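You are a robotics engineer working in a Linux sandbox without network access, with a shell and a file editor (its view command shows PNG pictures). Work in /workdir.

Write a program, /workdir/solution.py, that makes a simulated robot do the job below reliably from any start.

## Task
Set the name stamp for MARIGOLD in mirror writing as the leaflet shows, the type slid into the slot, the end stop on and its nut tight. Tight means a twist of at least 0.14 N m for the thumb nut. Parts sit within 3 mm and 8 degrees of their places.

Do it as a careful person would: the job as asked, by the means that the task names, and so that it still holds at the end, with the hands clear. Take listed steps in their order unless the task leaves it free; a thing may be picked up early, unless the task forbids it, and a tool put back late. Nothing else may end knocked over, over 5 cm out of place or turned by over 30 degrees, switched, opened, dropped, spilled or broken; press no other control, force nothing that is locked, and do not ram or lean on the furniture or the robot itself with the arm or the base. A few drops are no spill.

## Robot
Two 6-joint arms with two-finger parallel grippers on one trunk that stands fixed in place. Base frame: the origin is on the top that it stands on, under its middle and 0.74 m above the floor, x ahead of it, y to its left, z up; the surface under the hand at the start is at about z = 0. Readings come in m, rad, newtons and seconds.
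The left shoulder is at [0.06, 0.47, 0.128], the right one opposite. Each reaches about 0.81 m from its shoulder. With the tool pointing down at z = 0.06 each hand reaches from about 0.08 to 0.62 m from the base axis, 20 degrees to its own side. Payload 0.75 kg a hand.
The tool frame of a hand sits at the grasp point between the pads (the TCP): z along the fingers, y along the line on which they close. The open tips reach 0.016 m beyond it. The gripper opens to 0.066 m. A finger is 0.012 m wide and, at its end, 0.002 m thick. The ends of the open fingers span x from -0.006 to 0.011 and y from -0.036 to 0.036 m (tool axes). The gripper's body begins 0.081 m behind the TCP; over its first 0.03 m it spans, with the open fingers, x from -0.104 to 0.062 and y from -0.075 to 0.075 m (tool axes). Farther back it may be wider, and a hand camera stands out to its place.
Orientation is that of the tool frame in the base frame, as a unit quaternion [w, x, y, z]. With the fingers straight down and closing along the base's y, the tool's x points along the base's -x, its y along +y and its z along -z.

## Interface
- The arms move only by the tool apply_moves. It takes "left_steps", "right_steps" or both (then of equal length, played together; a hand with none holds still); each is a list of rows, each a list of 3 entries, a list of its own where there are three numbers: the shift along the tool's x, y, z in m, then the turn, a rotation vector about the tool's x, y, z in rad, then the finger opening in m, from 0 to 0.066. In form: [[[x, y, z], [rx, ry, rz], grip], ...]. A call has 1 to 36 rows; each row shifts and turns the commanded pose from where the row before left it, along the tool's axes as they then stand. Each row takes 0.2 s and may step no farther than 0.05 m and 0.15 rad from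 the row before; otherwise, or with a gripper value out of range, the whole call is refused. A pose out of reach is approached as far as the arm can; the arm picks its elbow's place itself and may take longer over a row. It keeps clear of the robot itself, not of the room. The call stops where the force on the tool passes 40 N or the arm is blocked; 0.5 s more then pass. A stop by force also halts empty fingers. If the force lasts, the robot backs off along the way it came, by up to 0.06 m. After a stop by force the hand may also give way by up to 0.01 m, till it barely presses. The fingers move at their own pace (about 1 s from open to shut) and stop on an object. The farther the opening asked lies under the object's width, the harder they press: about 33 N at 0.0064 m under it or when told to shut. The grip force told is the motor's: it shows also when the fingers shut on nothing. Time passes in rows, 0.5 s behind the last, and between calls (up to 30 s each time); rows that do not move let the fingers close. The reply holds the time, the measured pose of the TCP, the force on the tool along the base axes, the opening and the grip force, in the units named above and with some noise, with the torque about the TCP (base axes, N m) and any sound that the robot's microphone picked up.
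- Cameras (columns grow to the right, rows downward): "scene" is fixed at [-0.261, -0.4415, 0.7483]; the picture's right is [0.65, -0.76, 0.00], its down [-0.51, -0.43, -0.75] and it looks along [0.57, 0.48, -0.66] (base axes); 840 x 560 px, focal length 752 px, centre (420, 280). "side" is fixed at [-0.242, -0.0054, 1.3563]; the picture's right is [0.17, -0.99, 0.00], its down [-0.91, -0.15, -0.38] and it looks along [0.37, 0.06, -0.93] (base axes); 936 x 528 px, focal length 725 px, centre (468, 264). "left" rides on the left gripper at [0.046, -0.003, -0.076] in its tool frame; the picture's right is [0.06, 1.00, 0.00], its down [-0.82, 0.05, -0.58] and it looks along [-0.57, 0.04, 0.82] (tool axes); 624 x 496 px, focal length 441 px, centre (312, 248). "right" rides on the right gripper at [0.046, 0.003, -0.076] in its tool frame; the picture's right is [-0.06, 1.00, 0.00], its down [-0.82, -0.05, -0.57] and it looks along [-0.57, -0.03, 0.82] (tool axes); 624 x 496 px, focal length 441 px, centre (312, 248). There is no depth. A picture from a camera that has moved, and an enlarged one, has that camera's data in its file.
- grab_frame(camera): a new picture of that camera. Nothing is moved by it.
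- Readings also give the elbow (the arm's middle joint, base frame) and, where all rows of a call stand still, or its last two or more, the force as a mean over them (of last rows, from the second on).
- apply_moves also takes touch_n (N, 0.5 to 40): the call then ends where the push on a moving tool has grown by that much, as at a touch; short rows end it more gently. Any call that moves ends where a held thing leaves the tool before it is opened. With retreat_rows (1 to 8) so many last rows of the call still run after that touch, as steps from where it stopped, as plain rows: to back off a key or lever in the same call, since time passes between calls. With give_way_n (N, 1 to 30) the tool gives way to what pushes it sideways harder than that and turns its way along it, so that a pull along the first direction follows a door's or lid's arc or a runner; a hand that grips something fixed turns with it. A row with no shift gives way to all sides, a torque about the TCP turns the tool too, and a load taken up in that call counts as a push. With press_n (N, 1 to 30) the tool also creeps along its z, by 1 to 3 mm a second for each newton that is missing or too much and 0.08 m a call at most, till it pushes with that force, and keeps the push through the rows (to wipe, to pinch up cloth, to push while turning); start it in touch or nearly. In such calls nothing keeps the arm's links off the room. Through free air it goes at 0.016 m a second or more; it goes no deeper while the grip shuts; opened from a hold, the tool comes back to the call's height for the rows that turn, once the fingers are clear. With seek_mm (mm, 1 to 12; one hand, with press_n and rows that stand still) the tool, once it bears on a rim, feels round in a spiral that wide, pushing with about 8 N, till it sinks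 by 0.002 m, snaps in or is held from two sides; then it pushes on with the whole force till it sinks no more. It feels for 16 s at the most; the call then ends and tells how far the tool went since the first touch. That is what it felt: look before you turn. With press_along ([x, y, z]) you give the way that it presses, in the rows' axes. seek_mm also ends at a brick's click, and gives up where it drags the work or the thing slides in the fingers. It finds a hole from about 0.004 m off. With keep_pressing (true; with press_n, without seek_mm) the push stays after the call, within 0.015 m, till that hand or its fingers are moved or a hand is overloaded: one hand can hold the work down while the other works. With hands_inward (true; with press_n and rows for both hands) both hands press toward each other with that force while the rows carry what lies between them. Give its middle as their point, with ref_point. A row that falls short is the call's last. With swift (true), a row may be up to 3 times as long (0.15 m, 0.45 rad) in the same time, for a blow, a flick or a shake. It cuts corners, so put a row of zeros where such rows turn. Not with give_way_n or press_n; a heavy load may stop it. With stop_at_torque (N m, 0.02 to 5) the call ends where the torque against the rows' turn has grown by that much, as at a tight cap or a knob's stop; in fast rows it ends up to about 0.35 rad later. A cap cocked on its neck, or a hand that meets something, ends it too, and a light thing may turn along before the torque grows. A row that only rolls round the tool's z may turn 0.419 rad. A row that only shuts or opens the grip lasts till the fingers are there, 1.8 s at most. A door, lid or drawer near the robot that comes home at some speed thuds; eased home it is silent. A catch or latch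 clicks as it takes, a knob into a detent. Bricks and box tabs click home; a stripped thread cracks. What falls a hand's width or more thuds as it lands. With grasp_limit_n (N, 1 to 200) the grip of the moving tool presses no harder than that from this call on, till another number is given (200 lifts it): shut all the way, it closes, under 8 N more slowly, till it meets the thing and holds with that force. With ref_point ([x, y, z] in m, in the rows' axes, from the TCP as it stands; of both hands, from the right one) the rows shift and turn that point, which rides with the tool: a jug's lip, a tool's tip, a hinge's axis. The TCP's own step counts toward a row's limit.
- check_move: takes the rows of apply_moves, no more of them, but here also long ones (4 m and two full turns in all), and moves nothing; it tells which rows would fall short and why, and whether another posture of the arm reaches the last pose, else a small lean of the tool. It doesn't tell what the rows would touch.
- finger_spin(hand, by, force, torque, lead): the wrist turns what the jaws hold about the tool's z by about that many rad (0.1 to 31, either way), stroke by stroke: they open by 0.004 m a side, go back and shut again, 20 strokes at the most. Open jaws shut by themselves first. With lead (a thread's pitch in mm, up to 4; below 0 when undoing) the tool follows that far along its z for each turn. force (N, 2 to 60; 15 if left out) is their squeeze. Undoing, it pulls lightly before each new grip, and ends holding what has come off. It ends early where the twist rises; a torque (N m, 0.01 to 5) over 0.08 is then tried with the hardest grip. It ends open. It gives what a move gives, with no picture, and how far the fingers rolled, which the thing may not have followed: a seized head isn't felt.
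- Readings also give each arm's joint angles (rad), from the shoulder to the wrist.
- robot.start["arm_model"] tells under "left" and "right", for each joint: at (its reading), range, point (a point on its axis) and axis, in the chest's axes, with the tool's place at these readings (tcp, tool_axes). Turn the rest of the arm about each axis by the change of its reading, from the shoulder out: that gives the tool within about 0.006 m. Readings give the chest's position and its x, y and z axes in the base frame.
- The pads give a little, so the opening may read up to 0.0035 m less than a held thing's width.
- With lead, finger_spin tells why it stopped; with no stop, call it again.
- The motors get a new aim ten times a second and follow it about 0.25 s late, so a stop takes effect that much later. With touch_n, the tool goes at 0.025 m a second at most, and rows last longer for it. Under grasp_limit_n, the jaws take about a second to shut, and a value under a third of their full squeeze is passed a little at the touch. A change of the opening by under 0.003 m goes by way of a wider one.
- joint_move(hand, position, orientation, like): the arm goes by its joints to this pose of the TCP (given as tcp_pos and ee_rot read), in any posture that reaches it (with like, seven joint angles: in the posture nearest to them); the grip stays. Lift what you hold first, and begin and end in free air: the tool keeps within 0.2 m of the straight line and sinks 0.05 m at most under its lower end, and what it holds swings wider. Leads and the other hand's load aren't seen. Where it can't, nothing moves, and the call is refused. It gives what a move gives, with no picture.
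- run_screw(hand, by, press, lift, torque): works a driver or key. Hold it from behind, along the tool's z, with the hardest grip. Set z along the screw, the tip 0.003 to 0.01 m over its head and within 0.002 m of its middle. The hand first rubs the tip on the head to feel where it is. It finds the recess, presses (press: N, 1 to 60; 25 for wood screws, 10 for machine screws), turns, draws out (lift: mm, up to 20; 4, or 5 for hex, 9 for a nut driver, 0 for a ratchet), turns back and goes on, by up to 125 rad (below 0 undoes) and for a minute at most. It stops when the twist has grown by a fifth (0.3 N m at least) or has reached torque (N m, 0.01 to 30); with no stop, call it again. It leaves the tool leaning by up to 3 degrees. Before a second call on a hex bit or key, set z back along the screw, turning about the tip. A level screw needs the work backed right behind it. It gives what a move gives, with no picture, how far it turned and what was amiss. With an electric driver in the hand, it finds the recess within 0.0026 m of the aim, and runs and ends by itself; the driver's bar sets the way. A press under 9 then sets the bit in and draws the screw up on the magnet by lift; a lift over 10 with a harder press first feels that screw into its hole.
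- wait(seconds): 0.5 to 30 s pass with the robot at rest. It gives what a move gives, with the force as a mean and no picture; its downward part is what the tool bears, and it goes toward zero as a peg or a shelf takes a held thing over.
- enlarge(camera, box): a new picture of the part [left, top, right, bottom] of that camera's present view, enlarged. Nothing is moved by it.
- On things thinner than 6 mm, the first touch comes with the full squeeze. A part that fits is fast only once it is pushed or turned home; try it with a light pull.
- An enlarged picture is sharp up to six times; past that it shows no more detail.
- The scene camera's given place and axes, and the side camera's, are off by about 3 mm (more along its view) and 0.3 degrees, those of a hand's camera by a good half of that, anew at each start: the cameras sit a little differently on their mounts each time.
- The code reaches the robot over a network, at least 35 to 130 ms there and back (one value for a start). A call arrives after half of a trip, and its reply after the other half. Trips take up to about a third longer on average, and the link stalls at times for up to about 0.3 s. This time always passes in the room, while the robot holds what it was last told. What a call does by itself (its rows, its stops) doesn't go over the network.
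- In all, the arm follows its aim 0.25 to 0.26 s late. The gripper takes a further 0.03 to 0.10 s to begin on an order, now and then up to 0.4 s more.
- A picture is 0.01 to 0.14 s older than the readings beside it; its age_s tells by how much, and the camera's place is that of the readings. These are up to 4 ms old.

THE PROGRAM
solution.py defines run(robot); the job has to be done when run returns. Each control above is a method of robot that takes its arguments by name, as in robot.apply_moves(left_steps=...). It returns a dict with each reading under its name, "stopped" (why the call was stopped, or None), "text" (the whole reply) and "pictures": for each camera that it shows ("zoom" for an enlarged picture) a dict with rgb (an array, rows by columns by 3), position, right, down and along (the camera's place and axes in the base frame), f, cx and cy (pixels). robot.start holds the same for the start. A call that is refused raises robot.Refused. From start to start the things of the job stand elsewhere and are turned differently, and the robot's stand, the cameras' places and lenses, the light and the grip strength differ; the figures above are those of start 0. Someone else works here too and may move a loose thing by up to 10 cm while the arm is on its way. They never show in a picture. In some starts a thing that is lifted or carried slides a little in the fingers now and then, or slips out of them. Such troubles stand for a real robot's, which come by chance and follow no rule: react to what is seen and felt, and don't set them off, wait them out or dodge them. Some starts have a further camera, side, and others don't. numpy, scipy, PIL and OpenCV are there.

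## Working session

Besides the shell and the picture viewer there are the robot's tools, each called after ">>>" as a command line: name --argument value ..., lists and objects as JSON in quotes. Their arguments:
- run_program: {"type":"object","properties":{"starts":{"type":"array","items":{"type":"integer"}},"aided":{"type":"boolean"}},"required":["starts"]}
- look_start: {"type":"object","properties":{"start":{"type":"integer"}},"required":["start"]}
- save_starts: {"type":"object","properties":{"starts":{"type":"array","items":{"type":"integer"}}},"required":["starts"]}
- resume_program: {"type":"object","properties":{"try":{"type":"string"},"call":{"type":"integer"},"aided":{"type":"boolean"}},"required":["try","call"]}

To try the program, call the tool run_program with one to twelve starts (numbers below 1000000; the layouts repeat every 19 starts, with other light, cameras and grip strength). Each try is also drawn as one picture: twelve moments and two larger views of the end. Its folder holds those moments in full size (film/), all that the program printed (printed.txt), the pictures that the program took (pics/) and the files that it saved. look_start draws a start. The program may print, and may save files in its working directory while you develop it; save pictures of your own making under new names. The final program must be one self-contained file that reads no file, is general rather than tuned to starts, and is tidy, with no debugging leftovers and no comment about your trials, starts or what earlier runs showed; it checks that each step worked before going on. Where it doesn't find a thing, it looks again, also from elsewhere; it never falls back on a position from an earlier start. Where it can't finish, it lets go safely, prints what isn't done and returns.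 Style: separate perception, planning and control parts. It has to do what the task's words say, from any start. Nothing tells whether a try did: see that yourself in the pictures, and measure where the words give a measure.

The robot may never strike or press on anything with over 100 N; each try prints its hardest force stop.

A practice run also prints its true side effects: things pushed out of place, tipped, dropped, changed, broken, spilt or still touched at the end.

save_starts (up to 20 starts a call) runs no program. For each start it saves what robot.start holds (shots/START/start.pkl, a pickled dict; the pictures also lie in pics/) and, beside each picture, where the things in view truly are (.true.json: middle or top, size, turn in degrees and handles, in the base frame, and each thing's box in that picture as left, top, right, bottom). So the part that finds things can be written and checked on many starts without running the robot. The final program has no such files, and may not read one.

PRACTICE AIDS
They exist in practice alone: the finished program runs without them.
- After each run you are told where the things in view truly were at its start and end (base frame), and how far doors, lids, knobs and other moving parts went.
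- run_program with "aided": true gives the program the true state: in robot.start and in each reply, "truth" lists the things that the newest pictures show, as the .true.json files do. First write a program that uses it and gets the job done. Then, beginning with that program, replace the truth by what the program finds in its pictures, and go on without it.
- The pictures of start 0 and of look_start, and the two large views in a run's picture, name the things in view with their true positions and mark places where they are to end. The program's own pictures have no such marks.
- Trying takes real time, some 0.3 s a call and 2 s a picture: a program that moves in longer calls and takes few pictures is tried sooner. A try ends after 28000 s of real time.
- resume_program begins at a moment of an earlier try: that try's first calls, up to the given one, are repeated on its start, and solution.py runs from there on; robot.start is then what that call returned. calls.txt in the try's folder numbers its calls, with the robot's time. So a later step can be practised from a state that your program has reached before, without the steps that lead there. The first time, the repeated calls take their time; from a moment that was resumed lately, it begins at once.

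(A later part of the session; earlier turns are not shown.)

```bash
cd /workdir && cat src/c_model.py src/d_planning.py
```

```text
# ======================================================================================
# The arm model and its calibration
# ======================================================================================

SIDES = ("left", "right")
UPPER_ARM, FOREARM, HAND = (59.55, 0.0, 300.0), 300.0, 199.7
FINGERTIP = np.array([3.0, 0.0, 15.5])
POINTING_DOWN = np.diag([-1.0, 1.0, -1.0, 1.0])


class Linkage:
    """The kinematics of one arm, in the angles that its joints read."""

    def __init__(self, side):
        self.shoulder = np.array([60.0, 470.0 if side == "left" else -470.0, 128.0])
        self.signs = np.array([-1, 1, 1, -1, 1, -1]) if side == "left" else np.ones(6)

    def frames(self, angles):
        """The tool's pose, and a point on and the direction of each joint's axis."""
        a = angles * self.signs
        base = pose(self.shoulder, (0, 0, a[0]))
        elbow = base @ about_y(a[1]) @ pose(UPPER_ARM, (0, a[2], 0))
        wrist = elbow @ pose((0, 0, FOREARM), (0, 0, a[3]))
        tool = wrist @ about_y(a[4]) @ pose((0, 0, HAND), (0, 0, a[5]))
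        points = np.array([frame[:3, 3] for frame in (base, base, elbow, wrist, wrist, wrist)])
        axes = np.array([base[:3, 2], base[:3, 1], base[:3, 1], elbow[:3, 2], wrist[:3, 1], tool[:3, 2]])
        return tool, points, axes * self.signs[:, None]

    def tool(self, angles):
        return self.frames(angles)[0]

    def jacobian(self, angles, point):
        """How a point that rides with the tool shifts, and how the tool turns, with each joint."""
        _, points, axes = self.frames(angles)
        return np.vstack([np.cross(axes, point - points).T, axes.T])

    def weight(self, angles):
        """About how hard gravity twists each joint (N m)."""
        tool, points, axes = self.frames(angles)
        masses = ((8, (points[1] + points[2]) / 2, 1), (7, (points[2] + points[3]) / 2, 3), (9, points[3] + 80 * tool[:3, 2], 5))
        return sum((np.arange(6) <= last) * (axes * np.cross(centre - points, (0, 0, -newtons))).sum(1)
                   for newtons, centre, last in masses) / 1000

    def solve(self, tool):
        """The joint angles for a pose, elbow up; beyond its reach the arm is stretched toward it."""
        reach = tool[:3, 3] - HAND * tool[:3, 2] - self.shoulder
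        upper, slant = np.hypot(UPPER_ARM[0], UPPER_ARM[2]), np.arctan2(UPPER_ARM[0], UPPER_ARM[2])
        bend = np.arccos(np.clip((reach @ reach - upper ** 2 - FOREARM ** 2) / (2 * upper * FOREARM), -1, 1))
        base = np.arctan2(reach[1], reach[0])
        shoulder = (np.arctan2(np.hypot(reach[0], reach[1]), reach[2]) - slant
                    - np.arctan2(FOREARM * np.sin(bend), upper + FOREARM * np.cos(bend)))
        rest = about_y(-shoulder - bend - slant) @ about_z(-base) @ tool
        wrist = np.arctan2(rest[1, 2], rest[0, 2]), np.arccos(np.clip(rest[2, 2], -1, 1)), np.arctan2(rest[2, 1], -rest[2, 0])
        return np.array([base, shoulder, bend + slant, *wrist]) * self.signs

    def margin(self, angles):
        """How far the joints are from their stops, from a stretched arm and from a straight wrist."""
        _, shoulder, elbow, forearm, wrist, roll = angles * self.signs
        return min(1.2 - shoulder, shoulder + 0.4, elbow - 0.42, 3.0 - elbow, 2.2 - abs(forearm),
                   wrist - 0.25, 2.17 - wrist, 3.02 - abs(roll))


class Calibration:
    """What the readings miss: each joint's offset and give, and each camera's seat, fitted to views of the holder."""

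    SPREAD = np.r_[0.012, 0.03, 0.03, 0.04, 0.04, 0.04, 1e-4, 0.002, 0.002, 0.015, 0.005, 1e-4, [1.5] * 3, [0.003] * 3]
    HOLDER_SPREAD = np.array([15, 15, 4 * DEG])

    def __init__(self, linkages, mounts, holder):
        self.linkages, self.mounts, self.views = linkages, mounts, []
        self.start_from(holder)

    def start_from(self, holder):
        self.first = np.r_[np.zeros(2 * len(self.SPREAD)), holder[:2, 3], heading(holder)]
        self.values = self.first.copy()

    @property
    def holder(self):
        return upright(*self.values[-3:])

    def span(self, side):
        return np.arange(len(self.SPREAD)) + SIDES.index(side) * len(self.SPREAD)

    def bias(self, side, angles):
        values = self.values[self.span(side)]
        return values[:6] + values[6:12] * self.linkages[side].weight(angles)

    def tool(self, side, angles):
        """Where the tool truly is at these readings."""
        return self.linkages[side].tool(angles + self.bias(side, angles))

    def mount(self, side):
        return displaced(self.mounts[side], self.values[self.span(side)][12:])

    def readings(self, side, tool):
        """What the joints read when the tool truly has this pose."""
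        angles = self.linkages[side].solve(tool)
        return angles - self.bias(side, angles)

    def add(self, side, angles, camera, fit):
        """Take in one more view of the holder and fit everything anew."""
        lever = np.eye(6)
        lever[:3, 3:] = np.cross(np.eye(3), fit.pose[:3, 3] - camera[:3, 3]).T
        covariance = 3 * np.linalg.inv(fit.information + 1e-3 * np.eye(6)) + lever @ np.diag([0.2 ** 2] * 3 + [0.0012 ** 2] * 3) @ lever.T
        weight = self.linkages[side].weight(angles)
        self.views.append((side, angles, weight, inverse(camera) @ fit.pose, np.linalg.inv(covariance)))
        for iteration in range(3):
            self.improve(tolerant=iteration > 0)

    def improve(self, tolerant):
        prior = 1 / np.square(np.r_[self.SPREAD, self.SPREAD, self.HOLDER_SPREAD])
        normal, gradient = np.diag(prior), prior * (self.first - self.values)
        for side, angles, weight, seen, information in self.views:
            span, linkage = self.span(side), self.linkages[side]
            angles = angles + self.values[span[:6]] + self.values[span[6:12]] * weight
            tool = linkage.tool(angles)
            camera = tool @ self.mount(side)
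            holder = camera @ seen
            joints = linkage.jacobian(angles, holder[:3, 3])
            jacobian = np.zeros((6, len(self.values)))
            jacobian[:, span[:12]] = np.hstack([joints, joints * weight])
            jacobian[:3, span[12:15]] = jacobian[3:, span[15:]] = tool[:3, :3]
            jacobian[:3, span[15:]] = np.cross(tool[:3, :3].T, holder[:3, 3] - camera[:3, 3]).T
            jacobian[(0, 1, 5), (-3, -2, -1)] = -1
            error = difference(self.holder, holder)
            if tolerant:
                information = information / (1 + error @ information @ error / 20)
            normal += jacobian.T @ information @ jacobian
            gradient += jacobian.T @ information @ error
        self.values += np.linalg.solve(normal, gradient)


def finger_corners(opening):
    """For each finger the corners of its blade and of its root, in tool axes."""
    blade = [(x, y, 15.5) for x in (-2, 8.5) for y in (0, 2)] + [(x, y, -45) for x in (-21, 25.5) for y in (4.5, 22)]
    root = [(x, y, z) for x in (-21, 24) for y in (4.5, 22) for z in (-43, -60)]
    return [(np.array(part) + (0, opening / 2, 0)) * (1, side, 1) for side in (1, -1) for part in (blade, root)]


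def hand_spheres(opening):
    """Spheres (x, y, z, radius) that fill the hand, in tool axes."""
    finger = [(0, 1, 13.5, 2.5), (6, 1, 13.5, 2.5), (-1.5, 2, 7, 3.5), (7.5, 2, 7, 3.5), (-3, 3.5, -1, 4.5), (9, 3.5, -1, 4.5),
              (-5, 6, -12, 6), (3, 6, -12, 6), (11, 6, -12, 6), (-8, 9, -27, 8), (13, 9, -27, 8),
              (-11, 13, -46, 12), (15, 13, -46, 12), (-11, 13, -68, 13), (15, 13, -68, 13)]
    spheres = [(x, side * (y + opening / 2), z, radius) for x, y, z, radius in finger for side in (1, -1)]
    spheres += [(x, y, -102, 24) for x in (-12, 12) for y in (-54, -20, 20, 54)]
    spheres += [(51, 0, -83, 14), (-48, 0, -112, 22), (-84, 0, -115, 28), (0, 0, -140, 32), (0, 0, -172, 32), (0, 0, -200, 36)]
    return np.array(spheres, float)



# ======================================================================================
# Planning
# ======================================================================================

Grasp = namedtuple("Grasp", "hold width crosswise cost")
Pick = namedtuple("Pick", "thing side grasp opening goal cost")
Load = namedtuple("Load", "shape width anchor seat")
APPROACH, LIFT, RELEASE = 45.0, 42.0, 11.0
ENTRY, UNDER_LIPS, OVERSHOOT = 72.0, 28.0, 6.0


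def pointing(yaw, tilt):
    """The tool pointing down, its camera away from the yaw direction, then leant toward its camera by tilt."""
    return about_z(yaw) @ POINTING_DOWN @ about_y(tilt)


def in_slot(along, height=0.0):
    return pose((along, 0, SLOT_FLOOR + height))


def backed(tool, length=APPROACH):
    return tool @ pose((0, 0, -length))


def grasps(shape, tilts):
    """Ways to hold a shape, with the tool's pose given in the shape's frame; a ledge limits the tilt on some sides."""
    tip = FINGERTIP
    if shape is NUT:
        sides, tip = [(yaw, 2 * NUT_RADIUS, shape.middle, False, 180) for yaw in range(0, 360, 20)], (0, 0, tip[2] - 2)
    elif shape is STOP:
        sides = [(yaw, 2 * STOP_SIDE, (-26, 0, 9.5), False, 180) for yaw in (0, 180)]
        sides += [(yaw, STOP_BLOCK + STOP_END, (-26.5, 0, 9.5), True, 60) for yaw in (90, 270)]
    else:
        sides = [(yaw, 2 * BODY, (shift, 0, 12.5), False, 65) for yaw in (0, 180) for shift in (0, 2.5, -2.5)]
        sides += [(yaw, shape.width, (0, 0, 12.5), True, 180) for yaw in (90, 270)]
    return [Grasp(pose(point) @ pointing(yaw * DEG, tilt * DEG) @ pose(np.negative(tip)), width, crosswise, 0.2 * (0 < abs(point[0]) < 5))
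            for yaw, width, point, crosswise, limit in sides for tilt in tilts if abs(tilt) <= limit]


def overhang(shape, hold):
    """How far the fingers stand out over a piece's front face (-x), below the top of its neighbour."""
    blade = transform(hold, finger_corners(0)[0][::2])
    fronts = [np.interp(LETTER_FACE, edge[:, 2], edge[:, 0]) for edge in (blade[::2], blade[1::2])]
    return -min(*fronts, *blade[:2, 0]) - shape.width / 2


class Planner:
    """Chooses grasps, views and routes that the arms reach and that touch nothing."""

    def __init__(self, scene, calibration):
        self.scene, self.calibration = scene, calibration

    def posture(self, side, tool, margin=0.0):
        """The joint readings for a tool pose, or None where the arm can't take it."""
        angles = self.calibration.readings(side, tool)
        return angles if self.calibration.linkages[side].margin(angles) >= margin else None

    def clearance(self, side, angles, opening, load=None, ignore=()):
        """The least room between the arm, with what it holds, and everything round it."""
        linkage = self.calibration.linkages[side]
        tool, joints, _ = linkage.frames(angles + self.calibration.bias(side, angles))
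        spheres = hand_spheres(opening)
        points = [transform(tool, spheres[:, :3]), np.linspace(joints[3], joints[2], 6)[1:]]
        radii = [spheres[:, 3], np.full(5, 36)]
        if load:
            points.append(transform(tool @ load.seat, load.shape.corners))
            radii.append(np.zeros(len(load.shape.corners)))
        points, radii = np.vstack(points), np.concatenate(radii)
        x, y, z = points.T
        leaflet = np.min([self.scene.backdrop_at(y + shift * (radii + 10)) for shift in (-1, 0, 1)], axis=0)
        gaps = [np.where(radii > 5, z, z + 10), leaflet + self.scene.LEAFLET_LEAN * z - x, np.hypot(x, y) - 24]
        gaps += [np.maximum(np.hypot(x - stand_x, y - stand_y) - radius, z - 1.2 * radius) for stand_x, stand_y, radius in Scene.STANDS]
        least = (np.min(gaps, axis=0) - radii).min()
        low = z - radii < 75
        if low.any():
            points, radii = points[low], radii[low]
            for thing in self.scene.fixed + self.scene.loose:
                if thing not in ignore and distance(thing.middle, tool[:3, 3]) < 200 + thing.shape.size[0] / 2:
                    least = min(least, (thing.gap(points) - radii).min())
        return least

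    def room(self, side, tools, opening, ignore=(), margin=0.04):
        """The least clearance over some tool poses; none at all where one is out of reach."""
        postures = [self.posture(side, tool, margin) for tool in tools]
        if any(angles is None for angles in postures) or np.ptp(postures, axis=0).max() > 2:
            return -np.inf
        return min(self.clearance(side, angles, opening, ignore=ignore) for angles in postures)

    def route(self, side, start, goal, opening, load=None):
        """Postures to pass on the way from one posture to another: as low a way as is clear."""
        linkage = self.calibration.linkages[side]
        needed = min(16, *(self.clearance(side, angles, opening, load) - 1 for angles in (start, goal)))
        ends = [linkage.tool(angles) for angles in (start, goal)]
        best, most = [goal], -np.inf
        for detour, height in product((False, True), (0, 20, 45, 80, 130)):
            level = min(end[2, 3] for end in ends) + height
            stops = [linkage.solve(raised(end, max(0, level - end[2, 3]))) for end in ends]
            if detour:
                middle = linkage.solve(pose((250, 0.45 * linkage.shoulder[1], level + 30)) @ pointing(0, 0))
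                stops.insert(1, np.r_[middle[:5], (start[5] + goal[5]) / 2])
            stops = [start] + [stop for stop in stops if linkage.margin(stop) > -0.05] + [goal]
            least = np.inf
            for a, b in chain(stops):
                steps = int(distance(linkage.tool(a)[:3, 3], linkage.tool(b)[:3, 3]) / 15 + np.abs(a - b).max() / 0.15) + 1
                for angles in np.linspace(a, b, steps + 1)[1:]:
                    least = min(least, self.clearance(side, angles, opening, load))
                    if least < min(most, needed):
                        break
            if least >= needed:
                return stops[1:]
            if least > most:
                best, most = stops[1:], least
        return best

    def view(self, side, now, target, reach, yaw=None, tilt=10 * DEG, row=-0.3):
        """A posture from which the hand's camera sees a target, reach away, above the fingertips in its picture."""
        sight = transform(self.calibration.mount(side), reach * np.array([0, np.sin(row), np.cos(row)]))
        options = []
        for turn, lean in product(np.arange(0, 360, 15) * DEG, np.arange(-30, 46, 7.5) * DEG):
            angles = self.posture(side, pose(target) @ pointing(turn, lean) @ pose(-sight), 0.05)
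            if angles is not None:
                away = 0.15 * np.abs(angles - now).max() if yaw is None else abs(wrapped(turn - yaw))
                options.append((away + abs(lean - tilt), angles))
        options.sort(key=lambda option: option[0])
        return next((angles for _, angles in options if self.clearance(side, angles, 66) > 22), None)

    # ---- what it costs to take a thing with a grasp, and to set it at a goal with it

    def taking(self, side, thing, grasp):
        """How awkward it is to take a thing so, and the opening to come with."""
        tool = thing.pose @ grasp.hold
        if tool[2, 2] > -0.5 or transform(tool, np.vstack(finger_corners(grasp.width + 11)))[:, 2].min() < 2.5:
            return np.inf, None
        way = [tool, backed(tool, APPROACH / 2), backed(tool), raised(tool, LIFT)]
        ignore = self.scene.fixed if thing in self.scene.set else [thing]
        for spare, needed, cost in ((24, 8, 0), (17, 5.5, 0.9), (11, 3.5, 1.6), (8, 0.5, 4), (6, -3, 12)):
            room = self.room(side, way, grasp.width + spare, ignore)
            if room > needed:
                return cost + max(0, 12 - room) / 6 + (np.arccos(-tool[2, 2]) / (25 * DEG)) ** 2, grasp.width + spare
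            if room < -12:
                break
        return np.inf, None

    def slide_end(self, side, hold, start, end):
        """How far toward the end the arm can slide a piece that it holds so."""
        reached = start
        for along in np.linspace(start, end, 8):
            tool = self.scene.holder.pose @ in_slot(along) @ hold
            if self.room(side, [tool, backed(tool)], 2 * BODY + RELEASE, self.scene.fixed) < 5:
                break
            reached = along
        return reached

    def sliding(self, side, grasp, goal, shape, start, home):
        hold = goal @ grasp.hold
        reached = start if grasp.crosswise else self.slide_end(side, hold, start, home - OVERSHOOT)
        if reached > home - 1:
            return 2.0 if reached < min(start - 20, UNDER_LIPS) else np.inf
        return 0.4 * max(0, overhang(shape, hold)) if self.scene.set else 0.0

    def lowering(self, side, grasp, place, ignore=()):
        tool = place @ grasp.hold
        if tool[2, 2] > -0.5:
            return np.inf
        room = self.room(side, [tool, backed(tool), raised(tool, LIFT)], grasp.width + RELEASE, ignore)
        return max(0, 12 - room) / 6 + 0.3 * (np.arccos(-tool[2, 2]) / (25 * DEG)) ** 2 if room > 3 else np.inf

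    def entering(self, side, grasp, goal, shape, home):
        cost = self.lowering(side, grasp, self.scene.holder.pose @ in_slot(ENTRY) @ goal, self.scene.fixed)
        return cost + self.sliding(side, grasp, goal, shape, ENTRY, home) if np.isfinite(cost) else cost

    def free_spots(self, shape, ignore=()):
        """Places on the mat between the arms that have room round them, the best first."""
        spots = plane_grid((110, -200), (300, 201), 20, 0).reshape(-1, 3)
        room = np.min([thing.gap(spots) for thing in self.scene.fixed + self.scene.loose if thing not in ignore], axis=0)
        merit = np.minimum(room - shape.size[0] / 2, 45) - 0.1 * distance(spots, (190, 0, 0))
        chosen = []
        for spot in spots[np.argsort(-merit)]:
            if len(chosen) < 4 and all(distance(spot, other) > 60 for other in chosen):
                chosen.append(spot)
        return chosen

    def ferry_goals(self, shape, ignore=(), fallen=False):
        """Poses on the mat with their costs; what has fallen over may be let go leaning, or on its side for a start."""
        turns = [(np.eye(4), 0.0)]
        if fallen:
            leans = [(np.eye(4), 0.0)] + [(lean(sign * 12 * DEG), 1.5) for lean in (about_x, about_y) for sign in (1, -1)]
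            turns = [(rest @ lean, 12 * round(1 - rest[2, 2]) + cost) for rest in shape.rests for lean, cost in leans]
        places = [(shape.grounded(turn), cost) for turn, cost in turns]
        yaw = heading(self.scene.holder.pose)
        return [(upright(*spot[:2], yaw + turn) @ place, cost + 0.3 * rank + 0.5 * abs(wrapped(turn, max(shape.symmetry, np.pi))))
                for rank, spot in enumerate(self.free_spots(shape, ignore)) for turn in np.arange(-150, 181, 30) * DEG
                for place, cost in places]

    def stroke(self, side):
        """The posture for turning the nut, at the start of the longest clear roll of the wrist, and that roll."""
        tool = self.scene.holder.pose @ in_slot(STUD, STOP_PLATE) @ grasps(NUT, [0])[0].hold
        angles, sign = self.calibration.readings(side, tool), self.calibration.linkages[side].signs[5]
        rolls = np.linspace(-2.85, 2.85, 39)
        postures = np.c_[np.tile(angles[:5], (len(rolls), 1)), sign * rolls]
        clear = [self.calibration.linkages[side].margin(posture) > 0.1
                 and self.clearance(side, posture, 30, ignore=self.scene.fixed) > 8 for posture in postures]
        labels, count = ndimage.label(clear)
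        if not count:
            return None, 0.0
        longest = np.nonzero(labels == 1 + np.bincount(labels)[1:].argmax())[0]
        return postures[longest[0]], np.ptp(rolls[longest])

    def best_pick(self, things, tilts, goals, setting, avoid=()):
        """The cheapest way to take one of the things and to set it at one of the goals (pose, cost), or None."""
        options = []
        for thing, side in product(things, SIDES):
            for grasp in grasps(thing.shape, tilts):
                cost, opening = self.taking(side, thing, grasp)
                cost += grasp.cost + 2 * sum(side == other.side and np.allclose(grasp.hold, other.grasp.hold, atol=0.2) for other in avoid)
                options += [Pick(thing, side, grasp, opening, goal, cost + extra) for goal, extra in goals if opening]
        best = None
        for pick in sorted(options, key=lambda option: option.cost):
            if best and pick.cost >= best.cost:
                break
            cost = pick.cost + setting(pick.side, pick.grasp, pick.goal)
            if cost < (best.cost if best else np.inf):
                best = pick._replace(cost=cost)
        return best
```

```bash
cd /workdir && cat src/e_control.py src/z_debug.py
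```

```text
# ======================================================================================
# Control
# ======================================================================================

JOINT_READINGS = [0, 1, 3, 4, 5, 6]


class Mishap(Exception):
    """A move was stopped, or the hand lost what it held."""


class Link:
    """The robot's calls, with the newest readings kept."""

    def __init__(self, robot):
        self.robot, self.readings = robot, dict(robot.start)

    def call(self, name, **arguments):
        try:
            reply = getattr(self.robot, name)(**arguments)
        except self.robot.Refused as refusal:
            raise Mishap(str(refusal)) from refusal
        self.readings.update({key: value for key, value in reply.items() if key.startswith(SIDES)})
        return reply

    def angles(self, side):
        return np.array(self.readings[side + "_joint angles"])[JOINT_READINGS]

    def frame(self, camera):
        return self.call("grab_frame", camera=camera)["pictures"][camera]


class Stiction:
    """How far each joint rests behind its aim: a sag under its load, and friction against its last move."""

    TYPICAL = np.array([[0, 0, 2.6, 0], [-1, -2.5, 2, 1.7], [0, -1.8, 7, 0], [0, -8, 2, 3], [0, 0, 3.5, 0], [0, 0, 3, 0]]) / 1000
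    SPREAD = np.array([[1, 0, 1, 0], [2, 0.5, 2, 0.3], [2, 0.5, 1.5, 0], [1, 3, 1, 1], [1, 3, 1, 1], [1, 0, 1, 0]]) / 1000
    NOISE = 0.005

    def __init__(self, linkage):
        self.linkage, self.values = linkage, self.TYPICAL.copy()
        self.covariance = np.array([np.diag(row ** 2) for row in self.SPREAD])

    def terms(self, angles, way):
        weight = self.linkage.weight(angles)
        return np.c_[np.ones(6), weight, way * np.ones(6), way * np.abs(weight)]

    def lag(self, angles, way):
        """Aim minus angle for joints that last moved in these ways (-1 to 1)."""
        return (self.terms(angles, way) * self.values).sum(1)

    def way(self, angles, aim):
        middle = self.lag(angles, 0)
        return np.clip((aim - angles - middle) / np.maximum(self.lag(angles, 1) - middle, 0.001), -1, 1)

    def learn(self, angles, way, aim):
        surprise = np.clip(aim - angles - self.lag(angles, way), -0.015, 0.015)
        for joint, terms in enumerate(self.terms(angles, way)):
            if way[joint]:
                spread = self.covariance[joint] @ terms
                gain = spread / (terms @ spread + self.NOISE ** 2)
                self.values[joint] += gain * surprise[joint]
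                self.covariance[joint] -= np.outer(gain, spread)


class Arm:
    """Moves one arm. Its joints stick, so each is aimed past its goal by the lag that it shows."""

    EASE = np.array([0.004, 0.004, 0.005, 0.012, 0.012, 0.012])

    def __init__(self, link, side, calibration):
        self.link, self.side, self.calibration = link, side, calibration
        self.linkage = calibration.linkages[side]
        self.stiction = Stiction(self.linkage)
        self.aim, self.grip, self.load = self.angles, min(self.opening, 66.0), None

    @property
    def angles(self):
        return self.link.angles(self.side)

    @property
    def tool(self):
        return self.calibration.tool(self.side, self.angles)

    @property
    def opening(self):
        return 1000 * self.link.readings[self.side + "_opening"]

    @property
    def holding(self):
        return self.load is not None and self.opening > self.load.width - 4.5

    @property
    def twist(self):
        """How hard the hand twists what it holds about the tool's z (N m)."""
        return -self.tool[:3, 2] @ self.link.readings[self.side + "_moment"]

    @property
    def slack_aim(self):
        """The aim at which the arm stays where it is and pushes on nothing."""
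        return self.angles + self.stiction.lag(self.angles, 0)

    def look(self):
        data = self.link.frame(self.side)
        tool = self.tool
        picture = Picture(data, tool @ self.calibration.mount(self.side))
        for corners in finger_corners(self.opening):
            picture.paint(picture.open, transform(tool, corners), 0, 7)
        return picture

    def swing(self, aim):
        """Aim the joints at a posture; unlike rows, this doesn't depend on where they were aimed before."""
        tool = self.linkage.tool(aim)
        x, y, z, w = Rotation.from_matrix(tool[:3, :3]).as_quat().tolist()
        self.link.call("joint_move", hand=self.side, position=(tool[:3, 3] / 1000).tolist(), orientation=[w, x, y, z],
                       like=np.insert(aim, 2, 0).tolist())
        self.aim = aim

    def send(self, steps, aim, **limits):
        """Send one call of rows that ends at an aim."""
        rows = [[(step[:3] / 1000).tolist(), step[3:].tolist(), self.grip / 1000] for step in steps]
        stopped = self.link.call("apply_moves", **{self.side + "_steps": rows}, **limits)["stopped"]
        self.aim = aim
        if stopped:
            self.swing(self.slack_aim)
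            raise Mishap(stopped)
        if self.load and not self.holding:
            raise Mishap("the hand is empty")

    def play(self, aims, grip=None, **limits):
        """Send a row, or as many as it takes, for each of the aims."""
        self.grip = self.grip if grip is None else float(np.clip(grip, 0, 66))
        steps, ends = [], []
        for start, end in chain([self.aim] + list(aims)):
            count = 1
            while True:
                tools = [self.linkage.tool(aim) for aim in np.linspace(start, end, count + 1)]
                parts = np.array([difference(inverse(a) @ b, np.eye(4)) for a, b in chain(tools)])
                if distance(parts[:, :3], 0).max() < 49 and distance(parts[:, 3:], 0).max() < 0.148:
                    break
                count += 1
            steps.extend(parts)
            ends.extend(np.linspace(start, end, count + 1)[1:])
        for first in range(0, len(steps), 36):
            self.send(steps[first:first + 36], ends[first:first + 36][-1], **limits)

    def roll(self, angle, pace=0.4, **limits):
        """Turn the last joint alone, by an angle about the tool's z."""
        count = int(abs(angle) / pace) + 1
        steps = [np.r_[np.zeros(5), angle / count]] * count + [np.zeros(6)]
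        self.send(steps, self.aim + np.r_[np.zeros(5), angle * self.linkage.signs[5]], **limits)

    def follow(self, postures, speed, grip=None, free=False, **limits):
        """Pass through the postures at up to speed (mm a second), gently at both ends; free moves teach the lags."""
        postures = np.array([self.angles] + list(postures))
        dense = np.vstack([postures[:1]] + [np.linspace(a, b, 2 + int(np.abs(a - b).max() / 0.05))[1:] for a, b in chain(postures)])
        steps = np.array([difference(b, a) for a, b in chain([self.linkage.tool(angles) for angles in dense])])
        effort = np.maximum(distance(steps[:, :3], 0) / (0.2 * speed), distance(steps[:, 3:], 0) / 0.12)
        marks = np.r_[0, np.cumsum(effort + 1e-9)]
        count = int(np.ceil(marks[-1])) + 2
        paces = np.minimum(1, np.minimum(np.arange(count) + 1, count - np.arange(count)) / 2.5)
        path = np.array([np.interp(np.cumsum(paces) / paces.sum() * marks[-1], marks, column) for column in dense.T]).T
        way, run, aims = self.stiction.way(postures[0], self.aim), np.zeros(6), []
        for before, angles in chain(np.vstack([postures[:1], path])):
            moved = angles - before
            way = way + np.minimum(1, np.abs(moved) / 0.001) * (np.sign(moved) - way)
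            run = np.where(run * moved < 0, 0, run) + moved
            aims.append(angles + self.stiction.lag(angles, way))
        self.play(aims + aims[-1:], grip, **limits)
        if free and self.angles[2] > 0.9:
            self.stiction.learn(self.angles, np.sign(run) * (np.abs(run) > 0.015), self.aim)

    def glide(self, tool, speed=50, **manner):
        """Move the tool along a straight line to a pose."""
        start = self.tool
        step = difference(tool, start)
        shares = np.linspace(0, 1, 2 + int(np.linalg.norm(step[:3]) / 10))[1:]
        postures = [self.calibration.readings(self.side, displaced(start, share * step)) for share in shares]
        self.follow(np.unwrap([self.angles] + postures, axis=0)[1:], speed, **manner)

    def rise(self, height):
        self.glide(raised(self.tool, height), free=True)

    def nudge(self, error, point, scale):
        """One small correction of a point that rides with the tool; shoulder and elbow jerk, so they are spared."""
        angles = self.angles
        jacobian = scale @ self.linkage.jacobian(angles + self.calibration.bias(self.side, angles), point)
        for joints in ((1, 0, 0, 1, 1, 1), (1, 1, 1, 1, 1, 1)):
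            usable = jacobian * joints
            change = np.linalg.solve(usable.T @ usable + np.diag(0.25 / self.EASE ** 2), usable.T @ error)
            if np.abs(error - usable @ change).max() < 0.9:
                break
        way = np.sign(change)
        aim = way * np.maximum(way * (self.aim + 0.7 * change), way * (angles + change + self.stiction.lag(angles, 0.6 * way)))
        low, high = (angles + self.stiction.lag(angles, sign) + sign * (0.008 + np.abs(change)) for sign in (-1, 1))
        self.play([np.where(np.abs(change) < 0.0008, self.aim, np.clip(aim, low, high))] * 2)

    def settle(self, goal, seat, shifts, degrees, tries=8):
        """Bring the frame that sits so on the tool to the goal, within tolerances along and about the goal's axes.

        Returns the number of corrections made.
        """
        scale = np.kron(np.eye(2), goal[:3, :3].T) / np.r_[shifts, np.multiply(degrees, DEG)][:, None]
        for attempt in range(tries):
            error = scale @ difference(goal, self.tool @ seat)
            if np.abs(error).max() <= 1:
                return attempt
            self.nudge(error, (self.tool @ seat)[:3, 3], scale)
        return tries

    def set_grip(self, grip):
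        self.play([self.aim], grip)

    def shut_on(self, shape, place, grasp):
        """Shut the fingers on a thing, which centres it between them; where its width isn't felt, they open again."""
        planned, opening = inverse(grasp.hold), self.grip
        seat = displaced(planned, difference(inverse(self.tool) @ place, planned) * (1, 0, 1, 0, 1, 0))
        self.set_grip(0)
        if -3 < self.opening - grasp.width < 1.2:
            self.load = Load(shape, grasp.width, seat, seat)
        else:
            self.set_grip(opening)
        return self.load is not None

    def slacken(self):
        self.play([self.slack_aim] * 2)

    def let_go(self):
        self.load = None
        self.slacken()
        self.set_grip(self.opening + RELEASE)

    def withdraw(self):
        self.glide(backed(self.tool), free=True)

# ---------------------------------------------------------------- development only
import pickle, time, sys
np.set_printoptions(precision=1, suppress=True, linewidth=220)
DBG = dict(n=0, calls=0, t0=time.time(), job=None, verbose=False)
LOG = []
def log(*a):
    if not LOG: LOG.append(open("log.txt", "w"))
    print(f"[{DBG['calls']}]", *a, file=LOG[0], flush=True)
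_call = Link.call
def call(self, name, **kw):
    r = _call(self, name, **kw); DBG['calls'] += 1; DBG['last'] = r
    if r.get('stopped'): log('STOPPED', name, r['stopped'])
    extra = [l for l in r['text'].split('\n') if l and not l.startswith(('t:', 'left', 'right', 'chest', 'truth', 'stops so far', 'stopped in row'))]
    if extra and name not in ('grab_frame', 'enlarge'): log('TEXT', name, ' / '.join(extra)[:400])
    return r
Link.call = call
_look = Arm.look
def look(self):
    p = _look(self); DBG['n'] += 1; p.tag = f"p{DBG['n']:03d}"; p.drawn = p.rgb[..., ::-1].copy(); p.drawn[p.open == 0, 0] = 70
    pickle.dump(dict(png=cv2.imencode('.png', p.rgb)[1], f=p.focal, centre=p.centre, camera=p.camera, tool=self.tool, opening=self.opening, side=self.side, angles=self.angles, call=DBG['calls']), open(p.tag + '.pkl', 'wb'))
    save(p); return p
Arm.look = look
def save(p): cv2.imwrite(p.tag + '.jpg', p.drawn)
def mark(p, fit, colour=(255, 0, 255)):
    if not hasattr(p, 'drawn'): return
    pts, px, _ = visible_edges(p, fit.shape, fit.pose)
    for u in px[p.shows(px)]: cv2.circle(p.drawn, tuple(int(x) for x in u.round()), 0, colour)
    u = np.clip(p.project(transform(fit.pose, fit.shape.middle)), 10, p.size - 60)
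    if hasattr(fit, 'score'): cv2.putText(p.drawn, f"{fit.shape.name[-3:]} {fit.score:.2f}", (int(u[0]) + 15, int(u[1])), 0, .45, (255, 255, 0), 1)
    save(p)
_find = find_things
def find_things(p, *a):
    fits, strays = _find(p, *a)
    for f in fits: mark(p, f)
    if hasattr(p, 'drawn'):
        for x in strays: cv2.circle(p.drawn, tuple(int(v) for v in p.project(x)), 14, (0, 0, 255), 1)
        save(p)
    return fits, strays
_add = Calibration.add
def add(self, side, angles, camera, fit):
    d = difference(fit.pose, self.holder); _add(self, side, angles, camera, fit)
    if DBG['verbose']: log(f"  holder p{DBG['n']:03d} {side} sc {fit.score:.2f} seen {fit.seen:.2f}", d[:3], d[3:] / DEG)
Calibration.add = add
def dump(job, name='state.pkl'):
    c, s = job.calibration, job.scene
    pickle.dump(dict(first=c.first, values=c.values, views=c.views, mounts=c.mounts, loose=[(t.shape.name, t.pose) for t in s.loose], set=[(t.shape.name, t.pose) for t in s.set], strays=s.strays, free=s.seen_free, close=s.seen_close, backdrop=s.backdrop,
                     arms={k: (a.aim, a.grip, a.stiction.values, a.stiction.covariance) for k, a in job.arms.items()}, working=job.working and job.working.side, calls=DBG['calls']), open(name, 'wb'))
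def things(job):
    for t in job.scene.loose: log('  ', t.shape.name, t.middle, round(heading(t.pose) / DEG))
    log('  strays', job.scene.strays, 'holder', job.calibration.values[-3:] / [1, 1, DEG])
def wrap(cls, name, before=None, after=None):
    f = getattr(cls, name)
    def g(self, *a, **k):
        if before: before(self, *a, **k)
        try: r = f(self, *a, **k)
        except Mishap as e:
            if not getattr(e, 'told', 0): e.told = 1; log('MISHAP in', name, e)
            raise
        if after: after(self, r, *a, **k)
        return r
    setattr(cls, name, g)
def d6(d): return f"{d[:3]} {d[3:] / DEG}"
_locate = locate
def locate(p, shape, guesses, *a, **k):
    f = _locate(p, shape, guesses, *a, **k)
    who = sys._getframe(1).f_code.co_name
    if who not in ('<listcomp>', 'find_things', 'note_holder', 'note_load', 'is_gone'):
        mark(p, f, (255, 255, 0) if shape is HOLDER else (255, 0, 255))
        if who != 'holder_in' or f.score < .8 or DBG['verbose']: log(f"      {who} {getattr(p, 'tag', '')} {shape.name} {f.score:.2f} {f.seen:.2f}", d6(difference(f.pose, guesses[0])))
    return f
_nl = Workshop.note_load
def note_load(self, arm, p, others=()):
    old = arm.load.seat; anchor = arm.load.anchor
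    pickle.dump(dict(shape=arm.load.shape.name, seat=old, anchor=anchor, others=[(o.shape.name, o.pose) for o in others]), open(p.tag + '.load', 'wb'))
    try: t = _nl(self, arm, p, others)
    except Mishap: log('      load not seen', p.tag); raise
    f = refine(p, t.shape, t.pose, t.pose, belief([.01] * 3, [.01] * 3), others, (1.2,)); mark(p, f, (0, 255, 255))
    d = difference(arm.load.seat, old)
    if DBG['verbose'] or f.score < .78 or np.abs(d[:3]).max() > 1.5 or np.abs(d[3:]).max() > 2 * DEG: log(f"      load {p.tag} {f.score:.2f} {f.seen:.2f}", d6(d), 'op', round(arm.opening, 1), 'REANCHORED' * (anchor is not arm.load.anchor))
    return t
Workshop.note_load = note_load
SAMPLES = []
wrap(Stiction, 'learn', lambda s, angles, way, aim: SAMPLES.append((s.linkage.shoulder[1] > 0, angles, way, aim, s.linkage.weight(angles), s.lag(angles, way))))
def tilt_of(g): return round(float(np.degrees(np.arcsin(np.clip(g.hold[:3, 0] @ (0, 0, 1), -1, 1)))))
wrap(Workshop, 'take', lambda s, p: log(f"  take {p.thing.shape.name} at", p.thing.pose[:3, 3], round(heading(p.thing.pose) / DEG), p.side, 'tilt', tilt_of(p.grasp), 'x', p.grasp.hold[:2, 0], 'cross' * p.grasp.crosswise, f"open {p.opening:.0f} cost {p.cost:.1f} goal", p.goal[:2, 3]), lambda s, r, p: r or log('  take FAILED'))
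wrap(Workshop, 'put_down', lambda s, arm, p: log('  put down', p[:3, 3], round(heading(p) / DEG)))
wrap(Workshop, 'recover', lambda s: log('  RECOVER'))
wrap(Workshop, 'inspect', None, lambda s, r, arm, *a, **k: DBG.get('ready') and log('  inspect', arm.side, np.array(a[:2]), getattr(r, 'tag', None)))
wrap(Workshop, 'prepare', None, lambda s, r: (DBG.update(ready=1), dump(s), log('prepared', len(s.scene.loose), 'things', ' '.join(sorted(t.shape.name.replace('letter ', '') for t in s.scene.loose)), s.calibration.values[-3:] / [1, 1, DEG])))
wrap(Arm, 'settle', lambda s, *a, **k: DBG.update(c0=DBG['calls'], e0=difference(a[0], s.tool @ a[1])), lambda s, r, *a, **k: (DBG['verbose'] and r or r > 4) and log(f"      settle by {sys._getframe(2).f_code.co_name} from {d6(DBG['e0'])} n={r} to {d6(difference(a[0], s.tool @ a[1]))}"))
wrap(Arm, 'glide', None, lambda s, r, tool, *a, **k: DBG['verbose'] and log(f"      glide by {sys._getframe(2).f_code.co_name} err {d6(difference(tool, s.tool))} F", np.array(s.link.readings[s.side + '_wrist_force'])))
wrap(Arm, 'send')
wrap(Arm, 'roll', None, lambda s, r, a, *_, **k: a > 0 and log(f"      roll {a:.2f} twist {s.twist:.2f} op {s.opening:.1f} grip", s.link.readings[s.side + '_gripper_force']))
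wrap(Stamp, 'regrip_nut', None, lambda s, r, arm, p: log(f"    nut at {r:.1f} tips", transform(inverse(s.scene.set[-1].pose) @ arm.tool, (0, 0, 15.5))))
wrap(Stamp, 'leave', lambda s: checkpoint(s, 'end'))
wrap(Stamp, 'lower_into', None, lambda s, h, arm, place, *a, **k: log('    lowered', d6(difference(inverse(h) @ arm.tool @ arm.load.seat, place))))
wrap(Stamp, 'slide', None, lambda s, r, arm, h, home: log(f"    slid {arm.side} home {home:.1f} off", d6(difference(inverse(s.scene.holder.pose) @ s.scene.set[-1].pose, in_slot(home)))))
_note_last = Stamp.note_last
def note_last(self, arm, nearest):
    global best_fit
    kept, got, lk = best_fit, [], Arm.look
    def spy(fits): got.append(kept(fits)); return got[-1]
    def look2(a): got.append(lk(a)); return got[-1]
    best_fit, Arm.look = spy, look2; before = self.scene.set[-1].pose
    try: return _note_last(self, arm, nearest)
    finally:
        best_fit, Arm.look = kept, lk; mark(got[0], got[-1]); f = got[-1]
        log(f"      note_last {got[0].tag} {f.shape.name} {f.score:.2f} {f.seen:.2f}", d6(difference(f.pose, before)))
Stamp.note_last = note_last
def checkpoint(job, name):
    dump(job, name + '.pkl'); pickle.dump(SAMPLES, open('lags.pkl', 'wb'))
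wrap(Stamp, 'persist', lambda s, step, *a: (log('STEP', step.__name__, *a), checkpoint(s, f"at_{step.__name__}{''.join(map(str, a))}")))
def restore(job, name):
    d = pickle.load(open(name, 'rb')); c, s = job.calibration, job.scene
    shapes = {x.name: x for x in list(TYPE.values()) + [BLANK, STOP, NUT]}
    c.first, c.values, c.views = d['first'], d['values'], d['views']; c.mounts.update(d['mounts']); s.holder.pose = c.holder
    s.loose = [Thing(shapes[n], p) for n, p in d['loose']]; s.set = [Thing(shapes[n], p) for n, p in d['set']]
    s.strays, s.seen_free, s.seen_close, s.backdrop = d['strays'], d['free'], d['close'], d['backdrop']
    for k, a in job.arms.items(): a.aim, a.grip, a.stiction.values, a.stiction.covariance = d['arms'][k]
    job.working = job.arms.get(d['working']); DBG.update(calls=d['calls'], ready=1)
def resumed(robot, name):
    any_ = dict(position=[0, 0, 0], right=[1, 0, 0], down=[0, 1, 0], along=[0, 0, 1])
    robot.start['pictures'] = dict(scene=any_, left=any_, right=any_)
    job = Stamp(robot); restore(job, name); return job
```

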